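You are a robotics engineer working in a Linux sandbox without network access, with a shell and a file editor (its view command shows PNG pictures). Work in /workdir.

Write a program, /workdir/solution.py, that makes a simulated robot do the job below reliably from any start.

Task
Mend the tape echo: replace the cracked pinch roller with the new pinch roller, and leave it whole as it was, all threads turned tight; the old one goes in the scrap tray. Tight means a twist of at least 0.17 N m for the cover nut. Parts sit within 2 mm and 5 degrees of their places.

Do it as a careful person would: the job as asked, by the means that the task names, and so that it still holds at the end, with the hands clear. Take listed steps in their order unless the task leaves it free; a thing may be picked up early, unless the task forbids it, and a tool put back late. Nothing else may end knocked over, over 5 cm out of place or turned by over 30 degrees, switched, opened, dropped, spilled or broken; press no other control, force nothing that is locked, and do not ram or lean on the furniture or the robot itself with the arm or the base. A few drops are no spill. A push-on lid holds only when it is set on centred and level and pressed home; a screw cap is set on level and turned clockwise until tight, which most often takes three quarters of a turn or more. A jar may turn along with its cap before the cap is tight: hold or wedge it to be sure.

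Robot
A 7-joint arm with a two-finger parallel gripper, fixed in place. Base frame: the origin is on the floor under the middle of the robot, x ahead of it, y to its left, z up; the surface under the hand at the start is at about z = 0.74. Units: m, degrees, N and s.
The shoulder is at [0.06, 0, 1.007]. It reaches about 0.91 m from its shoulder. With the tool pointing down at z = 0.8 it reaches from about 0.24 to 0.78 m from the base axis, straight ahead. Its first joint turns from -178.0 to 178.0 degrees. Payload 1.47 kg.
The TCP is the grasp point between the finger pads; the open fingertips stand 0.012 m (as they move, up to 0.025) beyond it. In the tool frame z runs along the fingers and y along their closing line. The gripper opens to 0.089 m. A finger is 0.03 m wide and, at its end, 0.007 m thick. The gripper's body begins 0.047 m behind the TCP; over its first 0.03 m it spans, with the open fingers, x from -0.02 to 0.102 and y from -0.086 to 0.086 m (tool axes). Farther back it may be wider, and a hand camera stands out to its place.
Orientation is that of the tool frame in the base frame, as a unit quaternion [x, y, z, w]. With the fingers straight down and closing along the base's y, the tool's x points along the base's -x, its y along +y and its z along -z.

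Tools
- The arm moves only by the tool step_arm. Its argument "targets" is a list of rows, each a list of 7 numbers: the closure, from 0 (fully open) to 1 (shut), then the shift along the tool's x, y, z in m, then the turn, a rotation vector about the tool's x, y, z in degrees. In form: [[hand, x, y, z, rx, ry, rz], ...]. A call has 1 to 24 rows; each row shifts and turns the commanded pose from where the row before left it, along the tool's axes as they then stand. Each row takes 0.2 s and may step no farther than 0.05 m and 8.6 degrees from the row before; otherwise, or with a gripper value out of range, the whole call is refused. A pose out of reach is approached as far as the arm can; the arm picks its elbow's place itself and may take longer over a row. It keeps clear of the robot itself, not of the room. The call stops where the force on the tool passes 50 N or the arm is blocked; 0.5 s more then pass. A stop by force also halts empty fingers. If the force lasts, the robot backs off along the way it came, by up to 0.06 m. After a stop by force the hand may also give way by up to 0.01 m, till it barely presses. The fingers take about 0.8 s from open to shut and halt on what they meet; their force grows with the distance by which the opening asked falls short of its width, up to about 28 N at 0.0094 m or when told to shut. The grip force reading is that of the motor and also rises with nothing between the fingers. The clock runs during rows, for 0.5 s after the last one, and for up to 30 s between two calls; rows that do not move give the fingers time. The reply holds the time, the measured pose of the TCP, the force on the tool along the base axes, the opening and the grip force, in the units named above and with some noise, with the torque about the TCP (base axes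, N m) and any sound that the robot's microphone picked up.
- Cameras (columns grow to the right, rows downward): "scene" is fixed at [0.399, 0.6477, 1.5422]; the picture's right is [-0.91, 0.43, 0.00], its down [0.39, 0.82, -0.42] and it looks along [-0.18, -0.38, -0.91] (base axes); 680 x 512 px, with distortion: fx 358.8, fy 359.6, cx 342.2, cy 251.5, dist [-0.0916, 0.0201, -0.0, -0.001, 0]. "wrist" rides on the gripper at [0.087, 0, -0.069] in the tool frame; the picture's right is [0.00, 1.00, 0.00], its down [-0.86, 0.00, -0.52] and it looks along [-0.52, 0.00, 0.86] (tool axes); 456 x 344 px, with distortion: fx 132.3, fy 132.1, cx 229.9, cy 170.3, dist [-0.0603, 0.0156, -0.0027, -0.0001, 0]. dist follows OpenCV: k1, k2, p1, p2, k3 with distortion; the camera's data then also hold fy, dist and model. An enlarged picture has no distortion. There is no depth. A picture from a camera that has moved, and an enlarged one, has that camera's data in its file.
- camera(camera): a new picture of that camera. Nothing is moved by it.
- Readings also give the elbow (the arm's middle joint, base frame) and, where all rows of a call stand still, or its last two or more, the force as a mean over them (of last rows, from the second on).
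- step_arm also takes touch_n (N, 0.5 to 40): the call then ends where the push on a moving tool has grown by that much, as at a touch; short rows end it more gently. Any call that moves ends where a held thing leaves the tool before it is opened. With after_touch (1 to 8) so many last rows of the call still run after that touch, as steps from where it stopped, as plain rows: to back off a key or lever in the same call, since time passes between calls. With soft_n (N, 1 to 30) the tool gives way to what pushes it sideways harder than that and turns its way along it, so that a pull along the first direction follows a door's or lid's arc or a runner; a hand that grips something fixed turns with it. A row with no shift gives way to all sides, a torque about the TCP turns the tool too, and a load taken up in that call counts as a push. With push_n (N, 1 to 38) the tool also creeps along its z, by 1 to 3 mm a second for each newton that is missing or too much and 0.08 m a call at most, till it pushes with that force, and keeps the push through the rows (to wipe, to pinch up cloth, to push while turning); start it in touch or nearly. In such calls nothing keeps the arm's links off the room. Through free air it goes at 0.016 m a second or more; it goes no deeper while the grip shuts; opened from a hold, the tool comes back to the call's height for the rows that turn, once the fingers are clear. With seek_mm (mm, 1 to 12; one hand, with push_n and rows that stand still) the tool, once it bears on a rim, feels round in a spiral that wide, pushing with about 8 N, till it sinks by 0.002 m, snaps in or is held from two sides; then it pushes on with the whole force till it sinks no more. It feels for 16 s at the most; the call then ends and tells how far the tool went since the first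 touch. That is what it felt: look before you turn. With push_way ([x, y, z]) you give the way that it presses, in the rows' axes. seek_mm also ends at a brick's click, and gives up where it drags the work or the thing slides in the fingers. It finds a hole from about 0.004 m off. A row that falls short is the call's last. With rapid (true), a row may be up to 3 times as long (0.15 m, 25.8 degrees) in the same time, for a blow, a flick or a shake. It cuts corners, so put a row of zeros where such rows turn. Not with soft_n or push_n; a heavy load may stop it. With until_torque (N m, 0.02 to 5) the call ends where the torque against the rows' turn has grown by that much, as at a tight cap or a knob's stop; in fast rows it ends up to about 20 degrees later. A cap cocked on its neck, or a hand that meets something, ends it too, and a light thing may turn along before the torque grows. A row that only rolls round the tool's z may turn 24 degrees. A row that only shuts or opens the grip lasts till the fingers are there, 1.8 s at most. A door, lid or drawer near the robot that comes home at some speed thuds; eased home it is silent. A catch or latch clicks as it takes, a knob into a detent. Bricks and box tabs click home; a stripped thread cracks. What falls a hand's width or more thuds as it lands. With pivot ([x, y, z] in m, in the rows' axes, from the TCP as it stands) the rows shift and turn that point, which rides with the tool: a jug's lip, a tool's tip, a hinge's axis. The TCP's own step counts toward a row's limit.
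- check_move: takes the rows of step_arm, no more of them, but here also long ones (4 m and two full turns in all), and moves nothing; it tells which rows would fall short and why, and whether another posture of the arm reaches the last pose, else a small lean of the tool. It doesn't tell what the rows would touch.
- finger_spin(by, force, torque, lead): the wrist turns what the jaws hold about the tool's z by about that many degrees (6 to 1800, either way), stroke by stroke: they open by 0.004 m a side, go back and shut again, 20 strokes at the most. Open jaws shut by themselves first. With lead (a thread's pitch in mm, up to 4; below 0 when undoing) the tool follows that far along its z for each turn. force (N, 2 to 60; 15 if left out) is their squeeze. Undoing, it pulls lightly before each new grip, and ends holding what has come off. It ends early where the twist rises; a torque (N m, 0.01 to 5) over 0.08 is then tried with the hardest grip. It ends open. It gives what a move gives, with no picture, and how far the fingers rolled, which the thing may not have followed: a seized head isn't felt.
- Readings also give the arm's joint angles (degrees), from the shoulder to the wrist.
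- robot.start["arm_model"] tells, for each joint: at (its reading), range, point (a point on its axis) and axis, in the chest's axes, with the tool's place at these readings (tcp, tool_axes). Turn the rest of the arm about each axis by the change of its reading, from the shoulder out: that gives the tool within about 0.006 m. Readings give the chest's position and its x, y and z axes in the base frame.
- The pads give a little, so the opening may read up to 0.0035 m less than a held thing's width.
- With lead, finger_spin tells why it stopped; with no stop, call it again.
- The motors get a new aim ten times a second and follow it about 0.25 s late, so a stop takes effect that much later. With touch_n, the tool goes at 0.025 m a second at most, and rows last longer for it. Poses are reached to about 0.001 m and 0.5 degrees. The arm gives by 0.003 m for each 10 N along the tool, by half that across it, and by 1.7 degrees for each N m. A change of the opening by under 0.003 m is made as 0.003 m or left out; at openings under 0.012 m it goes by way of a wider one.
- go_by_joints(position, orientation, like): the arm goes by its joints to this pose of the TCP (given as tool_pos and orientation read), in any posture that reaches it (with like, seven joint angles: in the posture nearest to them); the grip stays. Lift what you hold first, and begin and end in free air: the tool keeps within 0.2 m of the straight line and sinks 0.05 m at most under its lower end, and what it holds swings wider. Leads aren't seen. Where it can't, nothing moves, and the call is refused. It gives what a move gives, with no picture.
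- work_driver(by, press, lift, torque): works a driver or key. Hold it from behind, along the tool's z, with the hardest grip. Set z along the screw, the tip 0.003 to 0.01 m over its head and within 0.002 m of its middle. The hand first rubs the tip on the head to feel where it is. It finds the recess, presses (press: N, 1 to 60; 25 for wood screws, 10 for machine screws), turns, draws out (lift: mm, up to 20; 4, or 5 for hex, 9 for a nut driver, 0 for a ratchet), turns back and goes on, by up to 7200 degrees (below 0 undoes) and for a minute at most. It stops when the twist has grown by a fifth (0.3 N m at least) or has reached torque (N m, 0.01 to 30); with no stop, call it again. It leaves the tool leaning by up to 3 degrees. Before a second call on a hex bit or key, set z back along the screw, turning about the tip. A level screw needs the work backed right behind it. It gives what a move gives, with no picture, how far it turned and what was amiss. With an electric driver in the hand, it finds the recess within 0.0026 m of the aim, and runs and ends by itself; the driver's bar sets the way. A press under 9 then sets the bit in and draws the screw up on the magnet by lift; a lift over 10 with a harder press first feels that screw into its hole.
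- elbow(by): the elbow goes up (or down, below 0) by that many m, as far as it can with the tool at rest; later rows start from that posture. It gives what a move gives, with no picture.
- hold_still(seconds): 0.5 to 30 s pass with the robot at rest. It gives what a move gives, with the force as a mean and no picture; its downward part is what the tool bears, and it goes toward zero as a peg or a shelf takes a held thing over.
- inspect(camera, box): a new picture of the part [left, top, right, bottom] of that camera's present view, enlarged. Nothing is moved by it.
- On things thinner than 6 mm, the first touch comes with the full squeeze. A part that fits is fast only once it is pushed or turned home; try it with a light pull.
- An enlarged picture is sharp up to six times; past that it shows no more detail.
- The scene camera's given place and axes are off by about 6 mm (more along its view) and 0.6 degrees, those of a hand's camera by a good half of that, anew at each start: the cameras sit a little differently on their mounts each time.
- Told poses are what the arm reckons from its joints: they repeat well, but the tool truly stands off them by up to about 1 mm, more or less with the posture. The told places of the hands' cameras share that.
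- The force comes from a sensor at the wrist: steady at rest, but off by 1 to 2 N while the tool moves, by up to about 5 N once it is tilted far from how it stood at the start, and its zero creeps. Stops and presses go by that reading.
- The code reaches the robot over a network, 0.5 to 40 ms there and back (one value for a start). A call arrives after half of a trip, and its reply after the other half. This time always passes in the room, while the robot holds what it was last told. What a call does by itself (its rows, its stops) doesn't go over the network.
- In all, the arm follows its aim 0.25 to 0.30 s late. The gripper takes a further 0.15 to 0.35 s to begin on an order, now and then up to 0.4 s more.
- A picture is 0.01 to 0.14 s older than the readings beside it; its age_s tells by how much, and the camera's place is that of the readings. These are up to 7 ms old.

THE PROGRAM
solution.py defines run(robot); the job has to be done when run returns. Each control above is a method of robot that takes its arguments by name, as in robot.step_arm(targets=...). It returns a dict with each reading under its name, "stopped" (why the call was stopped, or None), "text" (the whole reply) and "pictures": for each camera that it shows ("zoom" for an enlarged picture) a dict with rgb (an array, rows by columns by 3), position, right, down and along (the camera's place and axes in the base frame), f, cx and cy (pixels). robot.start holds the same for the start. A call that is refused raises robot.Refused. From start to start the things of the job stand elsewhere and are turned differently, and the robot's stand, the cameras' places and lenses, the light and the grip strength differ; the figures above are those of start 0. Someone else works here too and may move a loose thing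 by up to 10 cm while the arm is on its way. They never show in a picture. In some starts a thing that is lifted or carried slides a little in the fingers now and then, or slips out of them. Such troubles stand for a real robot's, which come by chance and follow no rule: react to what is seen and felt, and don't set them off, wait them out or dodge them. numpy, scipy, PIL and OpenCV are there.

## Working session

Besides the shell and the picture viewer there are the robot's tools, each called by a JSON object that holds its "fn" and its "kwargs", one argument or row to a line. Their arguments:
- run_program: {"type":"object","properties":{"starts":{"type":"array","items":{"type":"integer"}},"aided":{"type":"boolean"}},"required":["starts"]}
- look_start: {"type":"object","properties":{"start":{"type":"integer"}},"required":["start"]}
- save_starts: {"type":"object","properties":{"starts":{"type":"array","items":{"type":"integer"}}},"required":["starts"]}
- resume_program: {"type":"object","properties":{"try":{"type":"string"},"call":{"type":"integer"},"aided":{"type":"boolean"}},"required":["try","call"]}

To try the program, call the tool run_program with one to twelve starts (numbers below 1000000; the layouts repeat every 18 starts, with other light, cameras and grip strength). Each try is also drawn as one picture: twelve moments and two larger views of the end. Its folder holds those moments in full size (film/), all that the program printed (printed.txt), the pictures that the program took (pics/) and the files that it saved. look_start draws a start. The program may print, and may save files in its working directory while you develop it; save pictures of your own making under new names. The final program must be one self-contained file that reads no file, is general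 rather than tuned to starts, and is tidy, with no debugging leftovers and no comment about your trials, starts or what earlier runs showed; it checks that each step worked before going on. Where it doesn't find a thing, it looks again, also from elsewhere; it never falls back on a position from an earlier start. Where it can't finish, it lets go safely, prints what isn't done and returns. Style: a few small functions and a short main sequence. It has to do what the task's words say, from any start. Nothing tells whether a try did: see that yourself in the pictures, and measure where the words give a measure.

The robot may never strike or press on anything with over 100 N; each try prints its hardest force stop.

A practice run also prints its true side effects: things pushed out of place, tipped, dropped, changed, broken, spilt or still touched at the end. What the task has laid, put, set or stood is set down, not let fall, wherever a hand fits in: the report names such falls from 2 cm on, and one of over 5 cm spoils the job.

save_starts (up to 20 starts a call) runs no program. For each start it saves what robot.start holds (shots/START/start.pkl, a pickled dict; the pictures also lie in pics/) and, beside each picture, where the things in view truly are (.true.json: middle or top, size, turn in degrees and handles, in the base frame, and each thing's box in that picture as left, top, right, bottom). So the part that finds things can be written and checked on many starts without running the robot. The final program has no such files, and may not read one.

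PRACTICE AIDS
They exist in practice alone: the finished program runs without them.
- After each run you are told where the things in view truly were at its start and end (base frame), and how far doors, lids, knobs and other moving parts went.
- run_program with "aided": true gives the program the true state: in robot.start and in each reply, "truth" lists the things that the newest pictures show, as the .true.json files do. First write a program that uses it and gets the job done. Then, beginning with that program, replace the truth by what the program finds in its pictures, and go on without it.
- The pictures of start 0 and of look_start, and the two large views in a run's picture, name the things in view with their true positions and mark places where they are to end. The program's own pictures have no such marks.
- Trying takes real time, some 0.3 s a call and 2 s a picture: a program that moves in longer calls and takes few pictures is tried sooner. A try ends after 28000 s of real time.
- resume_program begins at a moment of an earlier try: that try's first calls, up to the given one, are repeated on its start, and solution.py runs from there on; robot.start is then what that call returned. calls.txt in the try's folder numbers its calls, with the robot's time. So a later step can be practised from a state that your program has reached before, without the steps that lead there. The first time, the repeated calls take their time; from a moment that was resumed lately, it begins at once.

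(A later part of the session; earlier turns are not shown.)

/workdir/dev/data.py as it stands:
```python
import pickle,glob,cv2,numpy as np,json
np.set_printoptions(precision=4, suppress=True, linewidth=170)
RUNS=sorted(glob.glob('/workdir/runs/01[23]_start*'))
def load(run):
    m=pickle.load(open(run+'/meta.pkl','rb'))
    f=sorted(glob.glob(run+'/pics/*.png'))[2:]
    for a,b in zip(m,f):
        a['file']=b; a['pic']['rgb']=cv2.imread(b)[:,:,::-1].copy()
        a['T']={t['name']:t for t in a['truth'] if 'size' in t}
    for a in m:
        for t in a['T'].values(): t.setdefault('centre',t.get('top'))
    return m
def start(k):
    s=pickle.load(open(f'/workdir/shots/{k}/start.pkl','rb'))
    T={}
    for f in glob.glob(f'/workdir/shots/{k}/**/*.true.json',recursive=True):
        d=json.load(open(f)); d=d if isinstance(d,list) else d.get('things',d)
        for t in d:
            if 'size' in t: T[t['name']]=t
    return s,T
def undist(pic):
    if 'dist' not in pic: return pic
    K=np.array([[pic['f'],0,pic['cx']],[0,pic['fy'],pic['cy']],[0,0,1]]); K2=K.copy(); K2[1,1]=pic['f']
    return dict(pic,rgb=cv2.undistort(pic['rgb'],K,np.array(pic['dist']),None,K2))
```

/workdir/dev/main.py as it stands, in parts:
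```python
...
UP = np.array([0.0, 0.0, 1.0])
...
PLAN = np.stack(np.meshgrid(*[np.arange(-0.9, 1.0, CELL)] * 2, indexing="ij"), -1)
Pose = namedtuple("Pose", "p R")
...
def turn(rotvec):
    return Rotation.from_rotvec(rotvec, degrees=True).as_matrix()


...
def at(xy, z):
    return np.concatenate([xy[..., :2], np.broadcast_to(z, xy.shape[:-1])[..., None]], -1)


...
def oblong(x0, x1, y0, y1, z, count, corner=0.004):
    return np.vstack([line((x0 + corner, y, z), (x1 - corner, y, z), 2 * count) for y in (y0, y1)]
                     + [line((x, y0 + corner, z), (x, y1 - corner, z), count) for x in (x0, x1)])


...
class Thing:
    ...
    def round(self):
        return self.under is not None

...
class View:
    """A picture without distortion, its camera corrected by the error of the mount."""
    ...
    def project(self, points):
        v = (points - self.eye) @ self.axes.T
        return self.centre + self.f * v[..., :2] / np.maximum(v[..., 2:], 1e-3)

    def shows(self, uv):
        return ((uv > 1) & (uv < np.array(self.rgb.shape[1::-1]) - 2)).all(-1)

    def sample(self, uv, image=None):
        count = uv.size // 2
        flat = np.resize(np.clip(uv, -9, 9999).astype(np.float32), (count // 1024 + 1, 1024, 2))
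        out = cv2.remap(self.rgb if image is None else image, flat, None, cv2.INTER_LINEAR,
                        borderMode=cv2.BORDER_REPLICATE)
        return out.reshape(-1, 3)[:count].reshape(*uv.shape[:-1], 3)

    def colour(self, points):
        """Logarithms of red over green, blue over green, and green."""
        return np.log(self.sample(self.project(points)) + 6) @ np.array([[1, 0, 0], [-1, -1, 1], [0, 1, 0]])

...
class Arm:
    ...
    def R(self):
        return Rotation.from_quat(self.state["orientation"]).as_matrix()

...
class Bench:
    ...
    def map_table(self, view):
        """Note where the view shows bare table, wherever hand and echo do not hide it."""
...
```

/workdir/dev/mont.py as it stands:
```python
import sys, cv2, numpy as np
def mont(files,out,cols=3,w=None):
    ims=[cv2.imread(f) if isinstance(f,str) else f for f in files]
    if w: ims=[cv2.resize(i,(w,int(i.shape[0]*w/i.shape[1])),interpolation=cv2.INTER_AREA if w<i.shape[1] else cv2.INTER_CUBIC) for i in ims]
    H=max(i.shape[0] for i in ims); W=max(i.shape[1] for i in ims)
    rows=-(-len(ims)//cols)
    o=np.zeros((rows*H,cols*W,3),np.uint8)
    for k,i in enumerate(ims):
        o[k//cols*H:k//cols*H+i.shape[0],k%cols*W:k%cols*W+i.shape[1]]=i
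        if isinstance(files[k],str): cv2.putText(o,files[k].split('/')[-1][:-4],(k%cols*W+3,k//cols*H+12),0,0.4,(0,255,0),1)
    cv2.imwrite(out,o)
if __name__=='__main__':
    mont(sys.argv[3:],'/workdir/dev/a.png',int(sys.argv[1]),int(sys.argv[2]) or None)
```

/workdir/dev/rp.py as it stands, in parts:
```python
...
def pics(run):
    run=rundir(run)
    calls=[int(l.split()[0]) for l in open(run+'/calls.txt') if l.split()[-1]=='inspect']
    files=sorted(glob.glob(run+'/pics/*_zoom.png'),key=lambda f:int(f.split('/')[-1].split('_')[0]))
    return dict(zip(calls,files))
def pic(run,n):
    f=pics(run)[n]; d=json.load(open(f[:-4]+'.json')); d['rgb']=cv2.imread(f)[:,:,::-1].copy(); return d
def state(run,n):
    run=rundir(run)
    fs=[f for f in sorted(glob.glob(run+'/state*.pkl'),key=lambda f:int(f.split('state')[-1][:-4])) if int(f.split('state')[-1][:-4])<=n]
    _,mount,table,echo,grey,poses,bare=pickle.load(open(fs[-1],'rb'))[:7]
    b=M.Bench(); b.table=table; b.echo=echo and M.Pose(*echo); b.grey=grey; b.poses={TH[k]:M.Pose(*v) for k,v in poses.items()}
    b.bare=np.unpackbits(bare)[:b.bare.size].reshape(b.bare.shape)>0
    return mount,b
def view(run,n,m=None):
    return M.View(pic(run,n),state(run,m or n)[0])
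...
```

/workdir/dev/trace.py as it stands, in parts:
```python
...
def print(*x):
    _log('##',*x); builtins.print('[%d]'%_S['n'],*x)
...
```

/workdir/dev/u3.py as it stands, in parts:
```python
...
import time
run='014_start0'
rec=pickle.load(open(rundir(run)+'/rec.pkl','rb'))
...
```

{"fn": "run_program", "kwargs": {
  "starts": [0],
  "aided": true
}}

```text
start 0: the program ran to its end; ended at 41 s after 43 calls; force stops 0; side effects: none; picture: runs/016_start0/film.png
truly, at the start (base frame, m): tape echo middle [0.463, 0.444, 0.8], turned -78.0 degrees; new pinch roller middle [0.248, 0.506, 0.747], turned -134.0 degrees; head cover middle [0.428, 0.437, 0.827], turned -78.0 degrees; cover nut middle [0.428, 0.437, 0.855], turned -78.0 degrees; scrap tray top [0.251, 0.636, 0.744], turned 86.0 degrees; tape echo time knob middle [0.375, 0.425, 0.778], turned to 135.0 degrees (shut 0.0, open 270.0); tape echo repeat knob middle [0.384, 0.384, 0.778], turned to 135.0 degrees (shut 0.0, open 270.0); tape echo mix knob middle [0.393, 0.343, 0.778], turned to 135.0 degrees (shut 0.0, open 270.0); scrap tray middle [0.251, 0.636, 0.753], turned 86.0 degrees
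truly, at the end (base frame, m): tape echo middle [0.463, 0.444, 0.8], turned -78.0 degrees; new pinch roller middle [0.248, 0.506, 0.747], turned -134.0 degrees; head cover middle [0.428, 0.437, 0.827], turned -78.0 degrees; cover nut middle [0.428, 0.437, 0.855], turned -78.0 degrees; scrap tray top [0.251, 0.636, 0.744], turned 86.0 degrees; scrap tray middle [0.251, 0.636, 0.753], turned 86.0 degrees; memory stick pack middle [0.626, 0.251, 0.748], turned 39.0 degrees; badge tin middle [0.555, 0.18, 0.749], turned -33.0 degrees; cased cassette middle [0.727, 0.333, 0.775], turned 45.0 degrees; tape echo leaflet middle [0.687, 0.671, 0.873], turned -30.0 degrees; blue card box left side middle [0.696, 0.2, 0.741], turned to 0.0 degrees (shut 90.0, open 0.0); blue card box left front ear middle [0.624, 0.128, 0.741], turned to -0.0 degrees (shut 90.0, open 0.0); blue card box left back ear middle [0.766, 0.269, 0.741], turned to 0.0 degrees (shut 90.0, open 0.0)
truly, parts that move: tape echo time knob turns from 0 (shut) to 270 (open) degrees: 135 at the start, 135 to 135 on the way, 135 at the end; tape echo repeat knob turns from 0 (shut) to 270 (open) degrees: 135 at the start, 135 to 135 on the way, 135 at the end; tape echo mix knob turns from 0 (shut) to 270 (open) degrees: 135 at the start, 135 to 135 on the way, 135 at the end; blue card box left side turns from 90 (shut) to 0 (open) degrees: 0 at the start, 0 to 0 on the way, 0 at the end; blue card box left front ear turns from 90 (shut) to 0 (open) degrees: -0 at the start, -0 to -0 on the way, -0 at the end; blue card box left back ear turns from 90 (shut) to 0 (open) degrees: 0 at the start, 0 to 0 on the way, 0 at the end
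.6, 60.8, -3.0]
(5,0,0) cmd [0. 0. 0.] tcp [-0.5 -0.4 -0.3] camtcp [-0.7 -1.9 -0.3] nut [ 0.1 -0.1 -0. ] j [59.6, 22.2, -11.2, 97.0, 4.8, 61.2, -3.1]
(0,5,0) cmd [0. 5. 0.] tcp [-0.3  4.7 -0.2] camtcp [-0.4  3.4 -0.3] nut [ 0.3 -0.1 -0. ] j [59.1, 22.3, -11.3, 96.9, 4.8, 61.2, -3.6]
(0,-5,0) cmd [0. 0. 0.] tcp [-0.3 -0.2  0. ] camtcp [-0.5 -1.8 -0.4] nut [-0.  -0.2 -0.1] j [59.5, 22.3, -11.1, 96.9, 4.7, 61.2, -3.1]
(0,-5,0) cmd [ 0. -5.  0.] tcp [-0.2 -5.2  0.1] camtcp [-0.5 -6.6 -0.3] nut [-0.3  0.1 -0. ] j [59.8, 22.3, -10.9, 96.9, 4.7, 61.2, -2.5]
(0,5,0) cmd [0. 0. 0.] tcp [-0.2 -0.6  0. ] camtcp [-0.4 -2.1 -0.3] nut [ 0.2 -0.2 -0.1] j [59.4, 22.3, -11.0, 97.0, 4.7, 61.2, -3.0]
(0,0,5) cmd [0. 0. 5.] tcp [ 0.1 -0.5  5.2] camtcp [-0.2 -2.   4.8] nut [ 0.2  0.  -0.1] j [59.4, 22.6, -10.9, 97.3, 4.8, 60.5, -3.1]
(0,0,-5) cmd [0. 0. 0.] tcp [-0.4 -0.6 -0.3] camtcp [-0.4 -2.  -0.7] nut [ 0.2 -0.  -0. ] j [59.3, 22.2, -10.9, 96.9, 4.6, 61.2, -3.0]
(1,0,0) cmd [1. 0. 0.] tcp [ 0.6 -0.9 -0.2] camtcp [ 0.5 -2.5 -0.6] nut [ 0.1 -0.3 -0.1] j [59.3, 22.4, -10.9, 96.7, 4.7, 61.3, -3.0]
(-1,0,0) cmd [0. 0. 0.] tcp [-0.3 -0.8 -0.3] camtcp [-0.5 -2.3 -0.6] nut [ 0.2 -0.3 -0.1] j [59.3, 22.2, -10.9, 96.9, 4.6, 61.2, -3.0]
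(-1,0,0) cmd [-1.  0.  0.] tcp [-1.5 -0.6 -0.4] camtcp [-1.5 -1.9 -0.7] nut [ 0.1 -0.1 -0. ] j [59.3, 22.0, -10.9, 97.2, 4.6, 61.2, -3.0]
(0,0,0) cmd [-1.  0.  0.] tcp [-1.4 -0.6 -0.4] camtcp [-1.5 -1.9 -0.7] nut [ 0.1 -0.2 -0.1] j [59.3, 22.0, -10.9, 97.2, 4.6, 61.2, -3.0]
hold   cmd [-1.  0.  0.] tcp [-1.4 -0.6 -0.4] camtcp [-1.5 -1.9 -0.7] nut [ 0.1 -0.1 -0.1] j [59.3, 22.0, -10.9, 97.2, 4.6, 61.2, -3.0]
grip   cmd [-1.  0.  0.] tcp [-1.4 -0.6 -0.4] camtcp [-1.5 -1.9 -0.7] nut [ 0.1 -0.1 -0.1] j [59.3, 22.0, -10.9, 97.2, 4.6, 61.2, -3.0]
shut   cmd [-1.  0.  0.] tcp [-1.4 -0.6 -0.4] camtcp [-1.5 -1.9 -0.7] nut [ 0.  -0.1 -0.1] j [59.3, 22.0, -10.9, 97.2, 4.6, 61.2, -3.0]
open   cmd [-1.  0.  0.] tcp [-1.4 -0.6 -0.4] camtcp [-1.5 -1.9 -0.7] nut [ 0.  -0.1 -0.1] j [59.3, 22.0, -10.9, 97.2, 4.6, 61.2, -3.0]
clock: 40.6
tool_pos: [0.4265, 0.4371, 0.9153]
orientation: [0.906, 0.423, 0.0, 0.0]
force: [0.0, 0.3, 0.2]
mean force: [0.13, 0.15, 0.4]
moment: [-0.04, 0.02, 0.01]
gripper_width: 0.0888
grip_force: 0.1
joint angles: [59.3, 22.0, -10.9, 97.2, 4.6, 61.2, -3.0]
elbow: [0.1491, 0.1311, 1.2589]
joints allow a turn about the tool's z of: [210.0, -180.0]
chest position: [-0.0, 0.0, 1.0071]
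chest axes: [[1.0, 0.0, 0.0], [0.0, 1.0, 0.0], [0.0, 0.0, 1.0]]
```

```bash
cd /workdir && head -8 runs/016_start0/printed.txt | cut -c1-400; cd dev; cat > u5.py <<'EOF'
from data import *
for run in RUNS[:3]:
    m=load(run); last=None
    for a in m:
        d=a['pic']; A=np.array([d[k] for k in('right','down','along')]); 
        if a['j']!=last: print(a['tag'],((np.array(d['position'])-a['tool'])@a['R']*1000-[87,0,-69]).round(1),((np.array(d['position'])-a['tool']-a['R']@[.087,0,-.069])*1000).round(1),a['j'],a['w'])
        last=a['j']
    print()
EOF
python3 u5.py | cut -c1-140 | head -50
```

```text
a      cmd [0. 0. 0.] tcp [0. 0. 0.] camtcp [-0.1 -1.6 -0.4] nut [-0.  -0.1 -0.1] j [59.7, 22.4, -11.4, 96.8, 4.9, 61.3, -3.2]
['stopped', 'text', '4.27 times; it has an f, cx and cy of its own', 'truth', 'pictures']
(5,0,0) cmd [5. 0. 0.] tcp [ 4.4 -0.2 -0.1] camtcp [ 3.9 -1.5 -0.4] nut [ 0.  0. -0.] j [59.5, 23.2, -11.3, 95.6, 5.0, 61.7, -3.2]
(-5,0,0) cmd [0. 0. 0.] tcp [ 0.1 -0.5 -0.1] camtcp [-0.3 -2.  -0.2] nut [ 0.  -0.3 -0. ] j [59.6, 22.3, -11.3, 96.9, 4.8, 61.2, -3.1]
(-5,0,0) cmd [-5.  0.  0.] tcp [-5.4 -0.5 -0.1] camtcp [-5.5 -1.9 -0.3] nut [ 0.1 -0.1 -0.1] j [59.7, 21.3, -11.3, 98.3, 4.6, 60.8, -3.0]
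(5,0,0) cmd [0. 0. 0.] tcp [-0.5 -0.4 -0.3] camtcp [-0.7 -1.9 -0.3] nut [ 0.1 -0.1 -0. ] j [59.6, 22.2, -11.2, 97.0, 4.8, 61.2, -3.1]
(0,5,0) cmd [0. 5. 0.] tcp [-0.3  4.7 -0.2] camtcp [-0.4  3.4 -0.3] nut [ 0.3 -0.1 -0. ] j [59.1, 22.3, -11.3, 96.9, 4.8, 61.2, -3.6]
(0,-5,0) cmd [0. 0. 0.] tcp [-0.3 -0.2  0. ] camtcp [-0.5 -1.8 -0.4] nut [-0.  -0.2 -0.1] j [59.5, 22.3, -11.1, 96.9, 4.7, 61.2, -3.1]
survey [ 0.8  1.3 -0.1] [ 0.6 -1.4  0.1] [-7.3, -20.7, -1.7, 115.8, -1.0, 84.8, 1.0] 0.0888
calib [ 0.5  1.7 -0. ] [ 0.2 -1.7  0. ] [-7.3, -20.5, -2.0, 131.8, -0.9, 68.8, 1.1] 0.0888
calib [ 0.9 -1.2 -0.4] [ 1.  -1.   0.4] [-19.5, -15.2, 9.6, 142.4, 3.4, 52.7, 86.9] 0.0888
calib [ 0.9  1.2 -0.1] [ 0.6 -1.4  0.1] [-8.4, -15.2, -1.2, 142.7, -0.5, 52.4, 0.7] 0.0888
calib [ 0.6  1.5 -0.2] [ 0.4 -1.5  0.2] [-10.8, -15.7, -4.9, 143.1, -1.7, 52.4, -5.0] 0.0888
calib [1.  1.6 0.3] [ 0.7 -1.7 -0.3] [-5.1, -24.2, 3.3, 150.2, 1.7, 53.8, 6.5] 0.0888
calib [-1.9  1.  -0.1] [ 0.7 -2.   0.1] [6.0, -15.4, -15.3, 142.2, -4.8, 53.0, -85.9] 0.0888
gripped cover nut [-1.  -1.   0.1] [ 0.4 -1.4 -0.1] [12.3, -13.4, -22.0, 144.2, -6.0, 48.9, -154.3] 0.022
lifted cover nut [-1.6 -0.9  0.3] [ 0.9 -1.6 -0.3] [12.1, -15.6, -21.5, 142.7, -6.5, 52.4, -153.8] 0.022
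carried cover nut [-0.5  1.9 -0.1] [ 0.5 -1.9  0.1] [19.9, 11.3, -5.1, 113.6, 0.9, 55.3, -15.8] 0.022
set nut [-0.6  1.5  0.1] [ 0.2 -1.6 -0.1] [18.8, 25.3, -3.9, 119.7, 2.5, 35.1, -16.5] 0.0405
near head cover [-1.5  1.  -0.2] [ 0.6 -1.7  0.2] [7.8, -14.5, -17.1, 144.1, -5.7, 49.9, -79.4] 0.0756
gripped head cover [-1.5  1.1 -0.1] [ 0.7 -1.8  0.1] [8.2, -8.6, -17.8, 147.3, -4.2, 40.9, -80.5] 0.056
lifted head cover [-1.5  1.3  0.1] [ 0.9 -1.8 -0.1] [7.6, -16.4, -16.6, 142.3, -5.9, 53.5, -79.1] 0.056
carried head cover [-1.7  1.2 -0.2] [ 0.6 -2.   0.2] [8.1, -2.1, -18.7, 128.2, -0.9, 53.9, -83.7] 0.056
open [-1.5  0.6 -0.2] [ 0.1 -1.6  0.2] [7.7, -3.8, -18.1, 127.3, -1.6, 56.3, -83.2] 0.0752
open [ 0.8  1.4 -0. ] [ 0.4 -1.5  0. ] [-4.6, -19.0, -12.2, 142.1, -4.7, 56.4, 2.2] 0.0752
near roller cap [0.7 1.7 0.1] [ 0.2 -1.8 -0.1] [-4.7, -16.5, -12.6, 144.8, -4.6, 51.5, 2.3] 0.0336
gripped roller cap [ 0.6  1.4 -0.3] [ 0.2 -1.5  0.3] [-4.5, -11.2, -13.2, 148.4, -3.8, 42.8, 1.6] 0.0188
lifted roller cap [ 0.7  1.2 -0.3] [ 0.3 -1.4  0.3] [-4.8, -16.6, -12.5, 144.3, -4.5, 52.1, 2.2] 0.0188
carried roller cap [ 0.8  1.7 -0.1] [ 0.3 -1.9  0.1] [-3.2, -1.7, -12.5, 129.8, -0.6, 52.0, 0.4] 0.0188
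near cracked pinch roller [0.4 1.2 0. ] [ 0.  -1.2 -0. ] [-4.8, -14.9, -12.7, 146.0, -4.4, 48.6, 2.1] 0.0368
gripped cracked pinch roller [ 0.9  1.2 -0.3] [ 0.5 -1.4  0.3] [-4.5, -8.9, -13.2, 149.1, -3.3, 39.6, 1.3] 0.0228
lifted cracked pinch roller [ 0.8  1.5 -0.4] [ 0.3 -1.7  0.4] [-5.1, -16.9, -12.3, 144.6, -4.6, 52.0, 2.3] 0.0228
tray [-0.7  1.5  0.1] [ 0.4 -1.7 -0.1] [20.0, -15.3, 5.1, 143.6, 1.9, 52.0, -16.8] 0.0228
in tray [-1.   1.9  0.1] [ 0.5 -2.  -0.1] [19.3, -9.2, 5.9, 148.3, 1.7, 40.8, -16.5] 0.036
near new pinch roller [0.3 1.4 0.1] [-0.1 -1.4 -0.1] [10.2, 7.7, 5.9, 136.2, -1.8, 36.2, 31.8] 0.04
gripped new pinch roller [ 0.9  1.3 -0.2] [ 0.5 -1.5  0.2] [10.5, 14.6, 5.4, 136.9, -3.4, 28.6, 32.6] 0.0228
lifted new pinch roller [ 0.7  1.4 -0.9] [ 0.3 -1.5  0.9] [9.8, -2.8, 6.2, 130.8, 0.1, 51.9, 29.7] 0.0228
carried new pinch roller [ 0.8  1.2 -0.3] [ 0.4 -1.4  0.3] [-4.9, -16.7, -12.3, 144.6, -4.4, 52.0, 2.2] 0.0228
above new pinch roller [ 0.8  1.6 -0.2] [ 0.3 -1.7  0.2] [-4.8, -12.8, -12.8, 147.2, -3.7, 45.4, 1.5] 0.0228
fitted new pinch roller [ 0.6  1.3 -0.5] [ 0.2 -1.4  0.5] [-4.7, -9.1, -13.1, 149.3, -3.0, 39.5, 0.9] 0.0228
spindle new [0.6 1.4 0.1] [ 0.2 -1.5 -0.1] [-5.1, -15.0, -12.5, 146.1, -4.1, 48.5, 1.8] 0.036
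near roller cap [ 0.9  1.5 -0. ] [ 0.4 -1.6  0. ] [-3.6, -3.3, -12.0, 127.3, -0.7, 56.0, 0.8] 0.0328
gripped roller cap [ 0.5  1.2 -0. ] [ 0.2 -1.3  0. ] [-3.8, 0.6, -12.1, 131.0, 0.3, 48.4, 0.0] 0.0188
lifted roller cap [ 0.9  1.2 -0.1] [ 0.6 -1.4  0.1] [-3.8, -1.6, -12.1, 129.4, -0.3, 52.1, 0.5] 0.0188
carried roller cap [1.2 1.5 0.1] [ 0.7 -1.8 -0.1] [-5.2, -16.7, -11.8, 144.6, -4.7, 51.8, 2.1] 0.0188
above roller cap [ 0.9  1.4 -0. ] [ 0.5 -1.6  0. ] [-5.0, -12.7, -12.1, 147.0, -4.2, 45.5, 1.8] 0.0188
fitted roller cap [ 0.6  1.5 -0. ] [ 0.2 -1.6  0. ] [-5.1, -11.4, -12.8, 148.6, -3.4, 42.3, 0.1] 0.0188
capped [ 1.3  1.5 -0.3] [ 0.9 -1.8  0.3] [-5.4, -15.8, -12.2, 146.1, -4.1, 48.8, 0.9] 0.0336
near head cover [-1.8  0.5  0.1] [-0.  -1.9 -0.1] [6.2, -1.2, -17.1, 129.3, -0.3, 52.3, -84.9] 0.0748
gripped head cover [-1.7  0.9 -0.1] [ 0.4 -1.9  0.1] [6.0, 3.4, -16.9, 132.4, 1.6, 44.8, -86.2] 0.056
lifted head cover [-1.6  1.1 -0.6] [ 0.6 -1.8  0.6] [5.9, -2.3, -16.7, 128.5, -0.7, 54.2, -84.5] 0.056
carried head cover [-1.4  1.   0.3] [ 0.6 -1.6 -0.3] [5.7, -16.0, -14.7, 142.1, -5.2, 53.4, -79.0] 0.056
above head cover [-1.9  0.8  0.1] [ 0.2 -2.  -0.1] [5.7, -14.4, -14.9, 143.6, -4.9, 50.4, -79.3] 0.056
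fitted head cover [-1.7  1.1 -0.2] [ 0.6 -2.   0.1] [6.0, -9.6, -16.5, 147.6, -1.3, 41.0, -84.1] 0.056
closed [-1.9  1.  -0. ] [ 0.5 -2.1 -0. ] [5.6, -17.1, -15.1, 142.5, -3.3, 53.8, -82.5] 0.0756
near cover nut [-0.9  1.5  0. ] [-0.  -1.8 -0. ] [14.8, 19.7, 0.1, 119.0, -0.1, 41.3, -14.9] 0.0405
gripped cover nut [-0.7  1.8 -0.2] [ 0.3 -1.9  0.2] [14.7, 25.1, 0.1, 119.9, -0.2, 35.1, -14.7] 0.022
lifted cover nut [-0.6  1.6 -0.3] [ 0.3 -1.7  0.3] [14.2, 10.8, 0.6, 114.3, -0.1, 55.0, -14.9] 0.022
```

```bash
cd /workdir/dev && cat > u6.py <<'EOF'
from rp import *
from main import *
from mont import mont
run=sys.argv[1]
P=pics(run); ims=[]
mount,b=state(run,60); b.bare[:]=False
full=[n for n in P if 120<pic(run,n)['f']<160 and n>20]
print(full)
for n in full[:8]:
    v=View(pic(run,n),mount); b.map_table(v)
    g=at(PLAN,b.table); uv=v.project(g); im=(v.sample(uv)*v.shows(uv)[...,None])[:,:,::-1].astype('u1')
    c=v.colour(g); 
    o=im.copy(); o[b.bare]=o[b.bare]//2+np.array([0,100,0],'u1')
    crop=lambda x:x[225:,100:425][::-1,::-1].copy()
    ims+=[cv2.resize(v.rgb[:,:,::-1].astype('u1'),(325,250)),crop(o)]
mont(ims,'a.png',4,400)
EOF
python3 u6.py 015_start1
```

```text
[31, 39, 53, 76, 98, 111, 131, 144, 153, 173, 186, 197]
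```

View /workdir/dev/a.png

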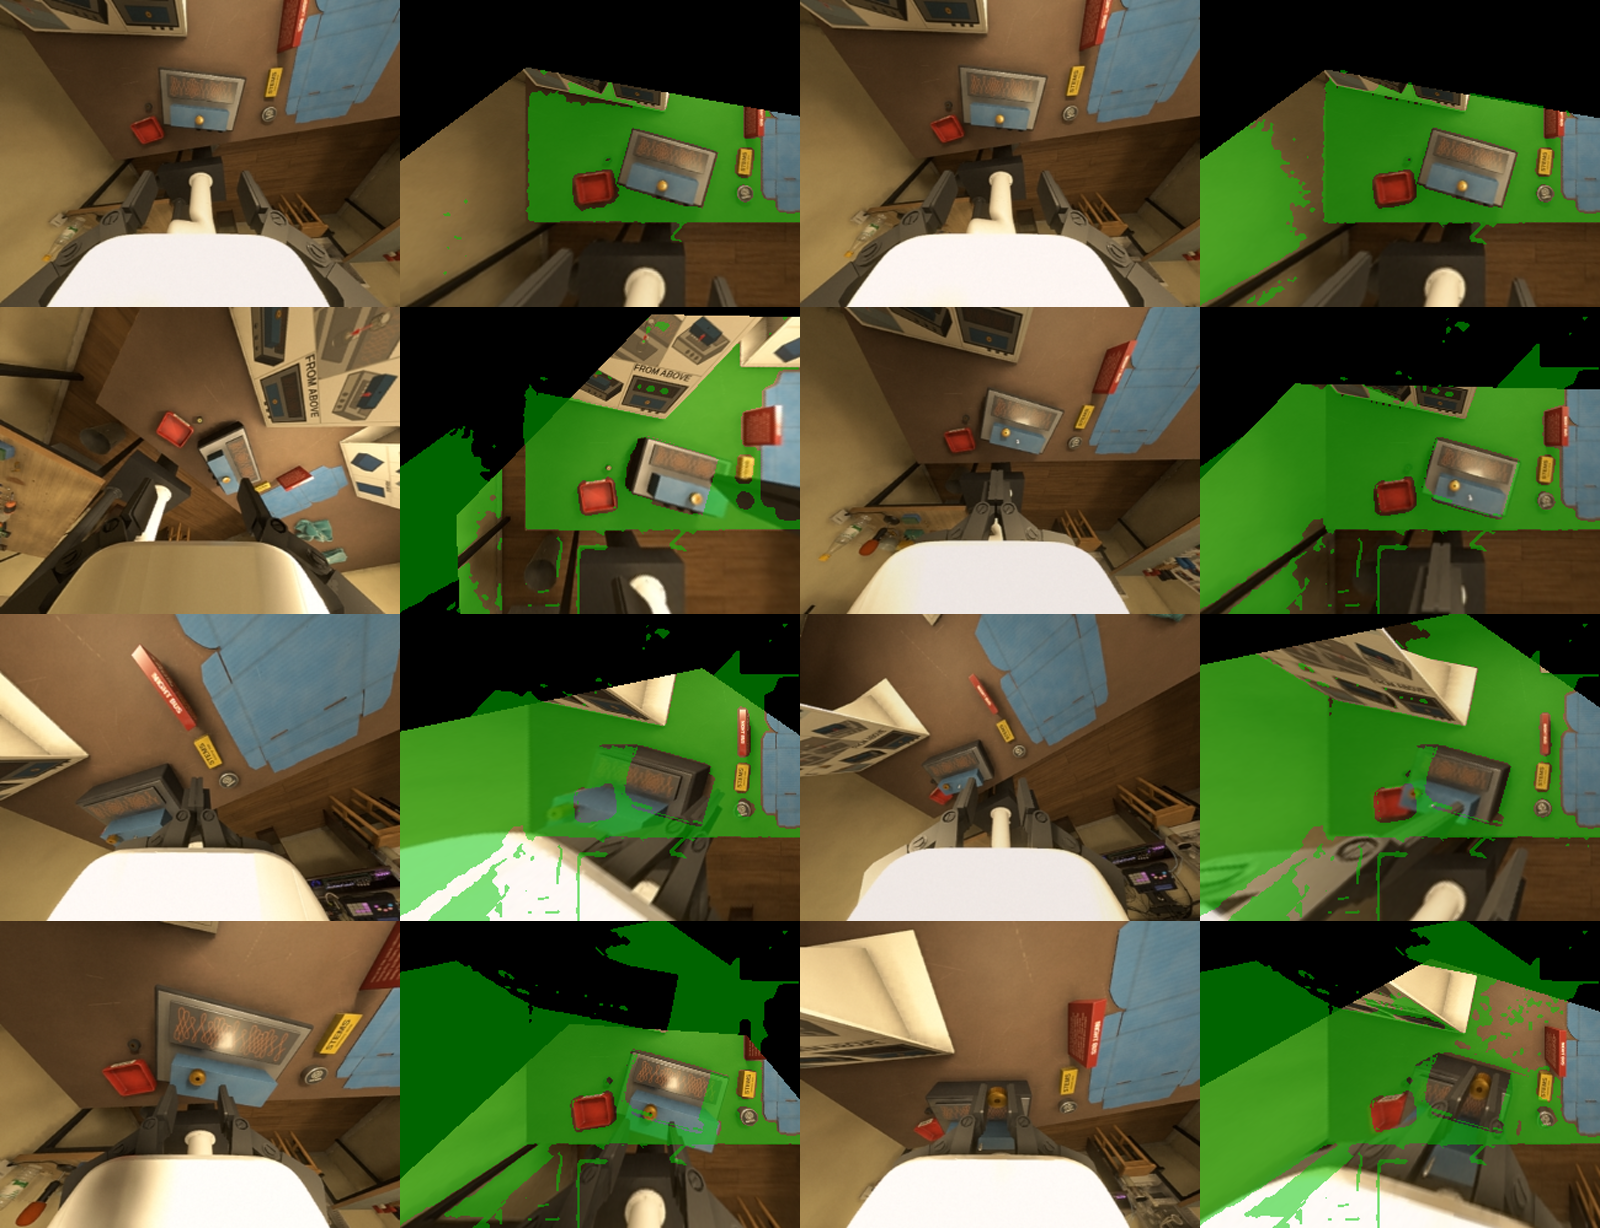

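```bash
cd /workdir/dev && cat > u7.py <<'EOF'
from rp import *
from main import *
from mont import mont
import data
cal=pickle.load(open('cal.pkl','rb'))
def segment(view,seeds):
    colour=cv2.GaussianBlur(np.log(view.rgb+6)@np.float32([[1,0,0],[-1,-1,1],[0,1,0]]),(0,0),0.8)
    uv=view.project(seeds); u,v=np.rint(uv[view.shows(uv)]).astype(int).T
    change=np.linalg.norm(np.stack(np.gradient(colour*np.float32([3,1.5,1]),axis=(0,1)),-1).reshape(*colour.shape[:2],-1),axis=-1)
    red,blue,light=np.moveaxis(colour-np.median(colour[v,u],0),-1,0)
    lim=0.035+1.3*np.median(change[v,u])
    even=(change<lim)&(np.hypot((red+0.06*light)/0.12,blue/0.16)<1)
    even=cv2.morphologyEx(even.astype('u1'),cv2.MORPH_OPEN,np.ones((3,3)))
    n,lab=cv2.connectedComponents(even,connectivity=4)
    votes=np.bincount(lab[v,u],minlength=n); ok=votes>0.04*len(u); ok[0]=False
    return cv2.morphologyEx(ok[lab].astype('u1'),cv2.MORPH_CLOSE,np.ones((3,3)))>0,lim
def ring(echo): 
    s=np.vstack([oblong(-.118-d,.118+d,-.05-d,.111+d,0,25,0) for d in(.02,.035,.05)])[:,:3]
    return echo.p+s@echo.R.T
ims=[]
def show(v,echo,tag):
    m,lim=segment(v,ring(echo)); im=v.rgb[:,:,::-1].astype('u1').copy(); im[m]=im[m]//2+np.array([0,100,0],'u1'); cv2.putText(im,'%s %.3f'%(tag,lim),(3,15),0,.5,(0,255,255),1); ims.append(im[:250])
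for run in data.RUNS:
    a=data.load(run)[0]; v=View(data.undist(a['pic']),np.zeros(6)); t=a['T']['head cover']
    show(v,Pose(np.r_[t['centre'][:2],0.74],turn(t['yaw']*UP)),run[-7:])
for run,ns in(('015_start1',(31,53,76,111,153)),('014_start0',(30,51))):
    mount,b=state(run,60)
    for n in ns: show(View(pic(run,n),mount),b.echo,str(n))
mont(ims,'a.png',4,400)
EOF
python3 u7.py
```

```text
(no output)
```

View /workdir/dev/a.png

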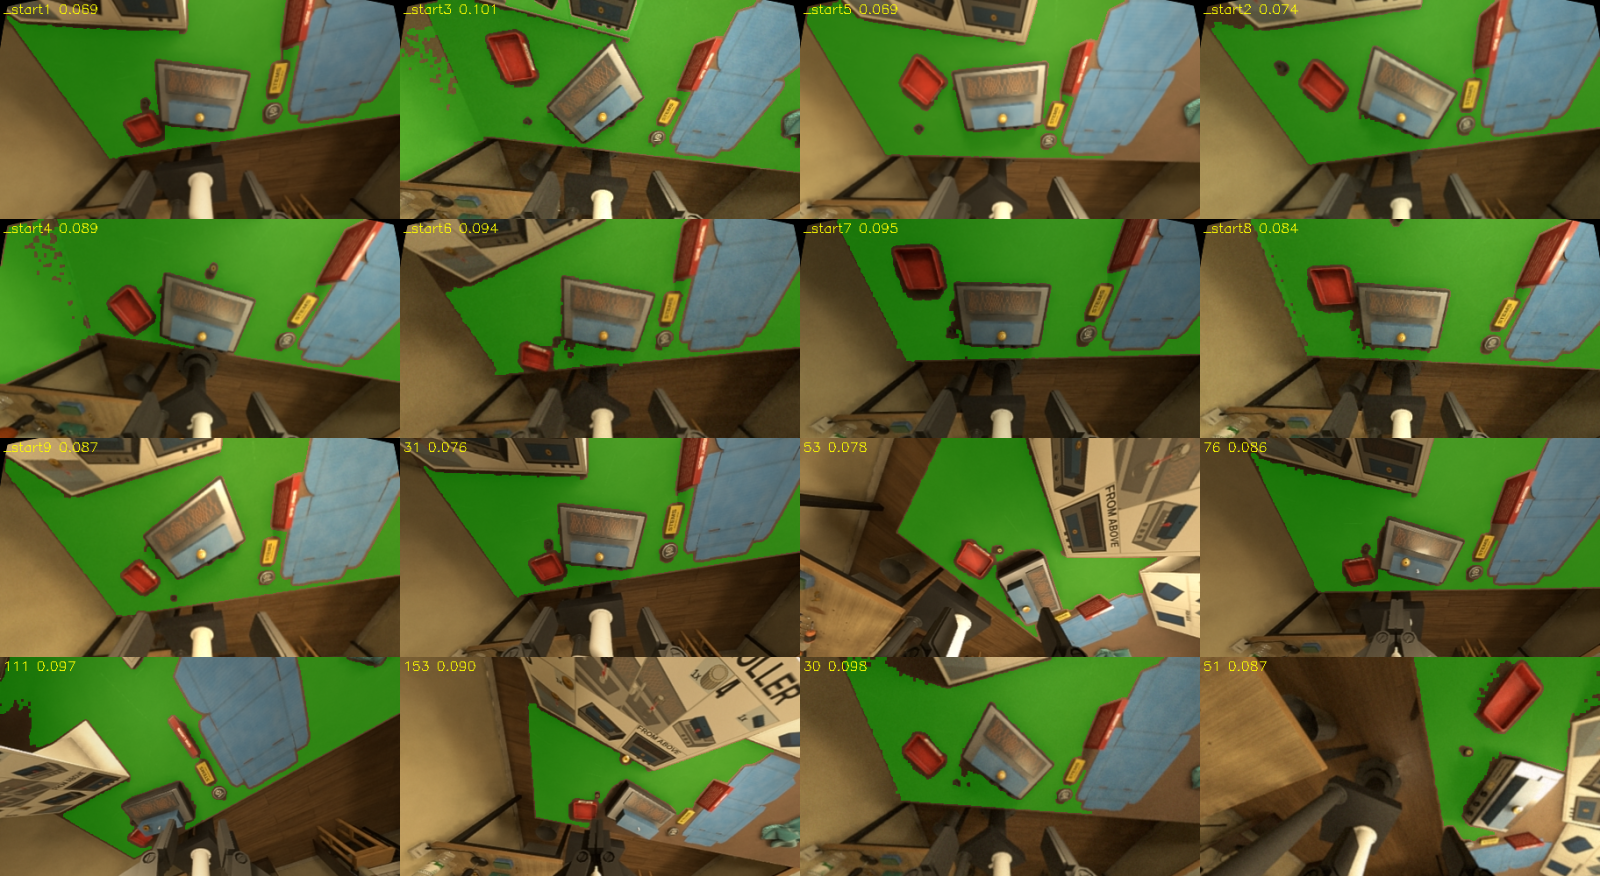

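```bash
cd /workdir/dev && python3 - <<'EOF'
import re
s=open('u7.py').read()
s=s.replace("red,blue,light=np.moveaxis(colour-np.median(colour[v,u],0),-1,0)","red,blue,light=np.moveaxis(cv2.GaussianBlur(colour,(0,0),1.5)-np.median(colour[v,u],0),-1,0)\n    print([(red[y,x].round(2).item().__round__(2),round(blue[y,x].item(),2),round(light[y,x].item(),1)) for x,y in((25,120),(40,150),(110,40),(100,75),(270,40))])")
s=s.replace("np.hypot((red+0.06*light)/0.12,blue/0.16)<1","np.hypot((red+0.03*light)/0.085,blue/0.15)<1")
open('u7.py','w').write(s)
EOF
python3 u7.py | head -10
```

```text
[(-0.08, -0.12, 0.2), (-0.08, -0.09, 0.4), (0.02, -0.1, -0.5), (0.03, -0.09, -0.4), (-0.02, 0.02, 0.4)]
[(-0.07, -0.09, 0.4), (-0.09, -0.07, 0.4), (0.56, -0.13, -0.5), (0.02, -0.06, -0.2), (-0.03, 0.03, 0.5)]
[(-0.05, -0.14, 0.2), (-0.06, -0.12, 0.3), (0.03, -0.06, -0.3), (0.03, -0.07, -0.2), (-0.03, 0.02, 0.4)]
[(-0.06, -0.13, 0.2), (-0.06, -0.11, 0.4), (0.02, -0.04, -0.2), (0.0, -0.03, -0.4), (-0.01, 0.01, 0.4)]
[(-0.09, -0.08, 0.5), (-0.1, -0.08, 0.5), (0.03, -0.09, -0.2), (0.03, -0.06, -0.2), (-0.01, 0.03, 0.5)]
[(-0.07, -0.14, -0.0), (-0.08, -0.11, 0.3), (-0.12, 0.04, 0.6), (0.02, -0.06, -0.3), (-0.02, 0.02, 0.4)]
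[(-0.09, -0.08, 0.5), (-0.09, -0.07, 0.6), (0.83, -0.09, -0.8), (0.04, -0.08, -0.2), (-0.02, 0.03, 0.4)]
[(-0.09, -0.09, 0.5), (-0.09, -0.09, 0.5), (0.03, -0.07, -0.3), (0.03, -0.09, -0.3), (-0.03, 0.03, 0.4)]
[(-0.09, -0.08, 0.1), (-0.08, -0.08, 0.3), (-0.14, 0.05, 0.5), (0.03, -0.05, -0.2), (-0.0, 0.0, 0.5)]
[(-0.09, -0.1, 0.2), (-0.08, -0.1, 0.4), (0.04, -0.24, -0.7), (0.02, -0.09, -0.4), (-0.02, 0.02, 0.4)]
```

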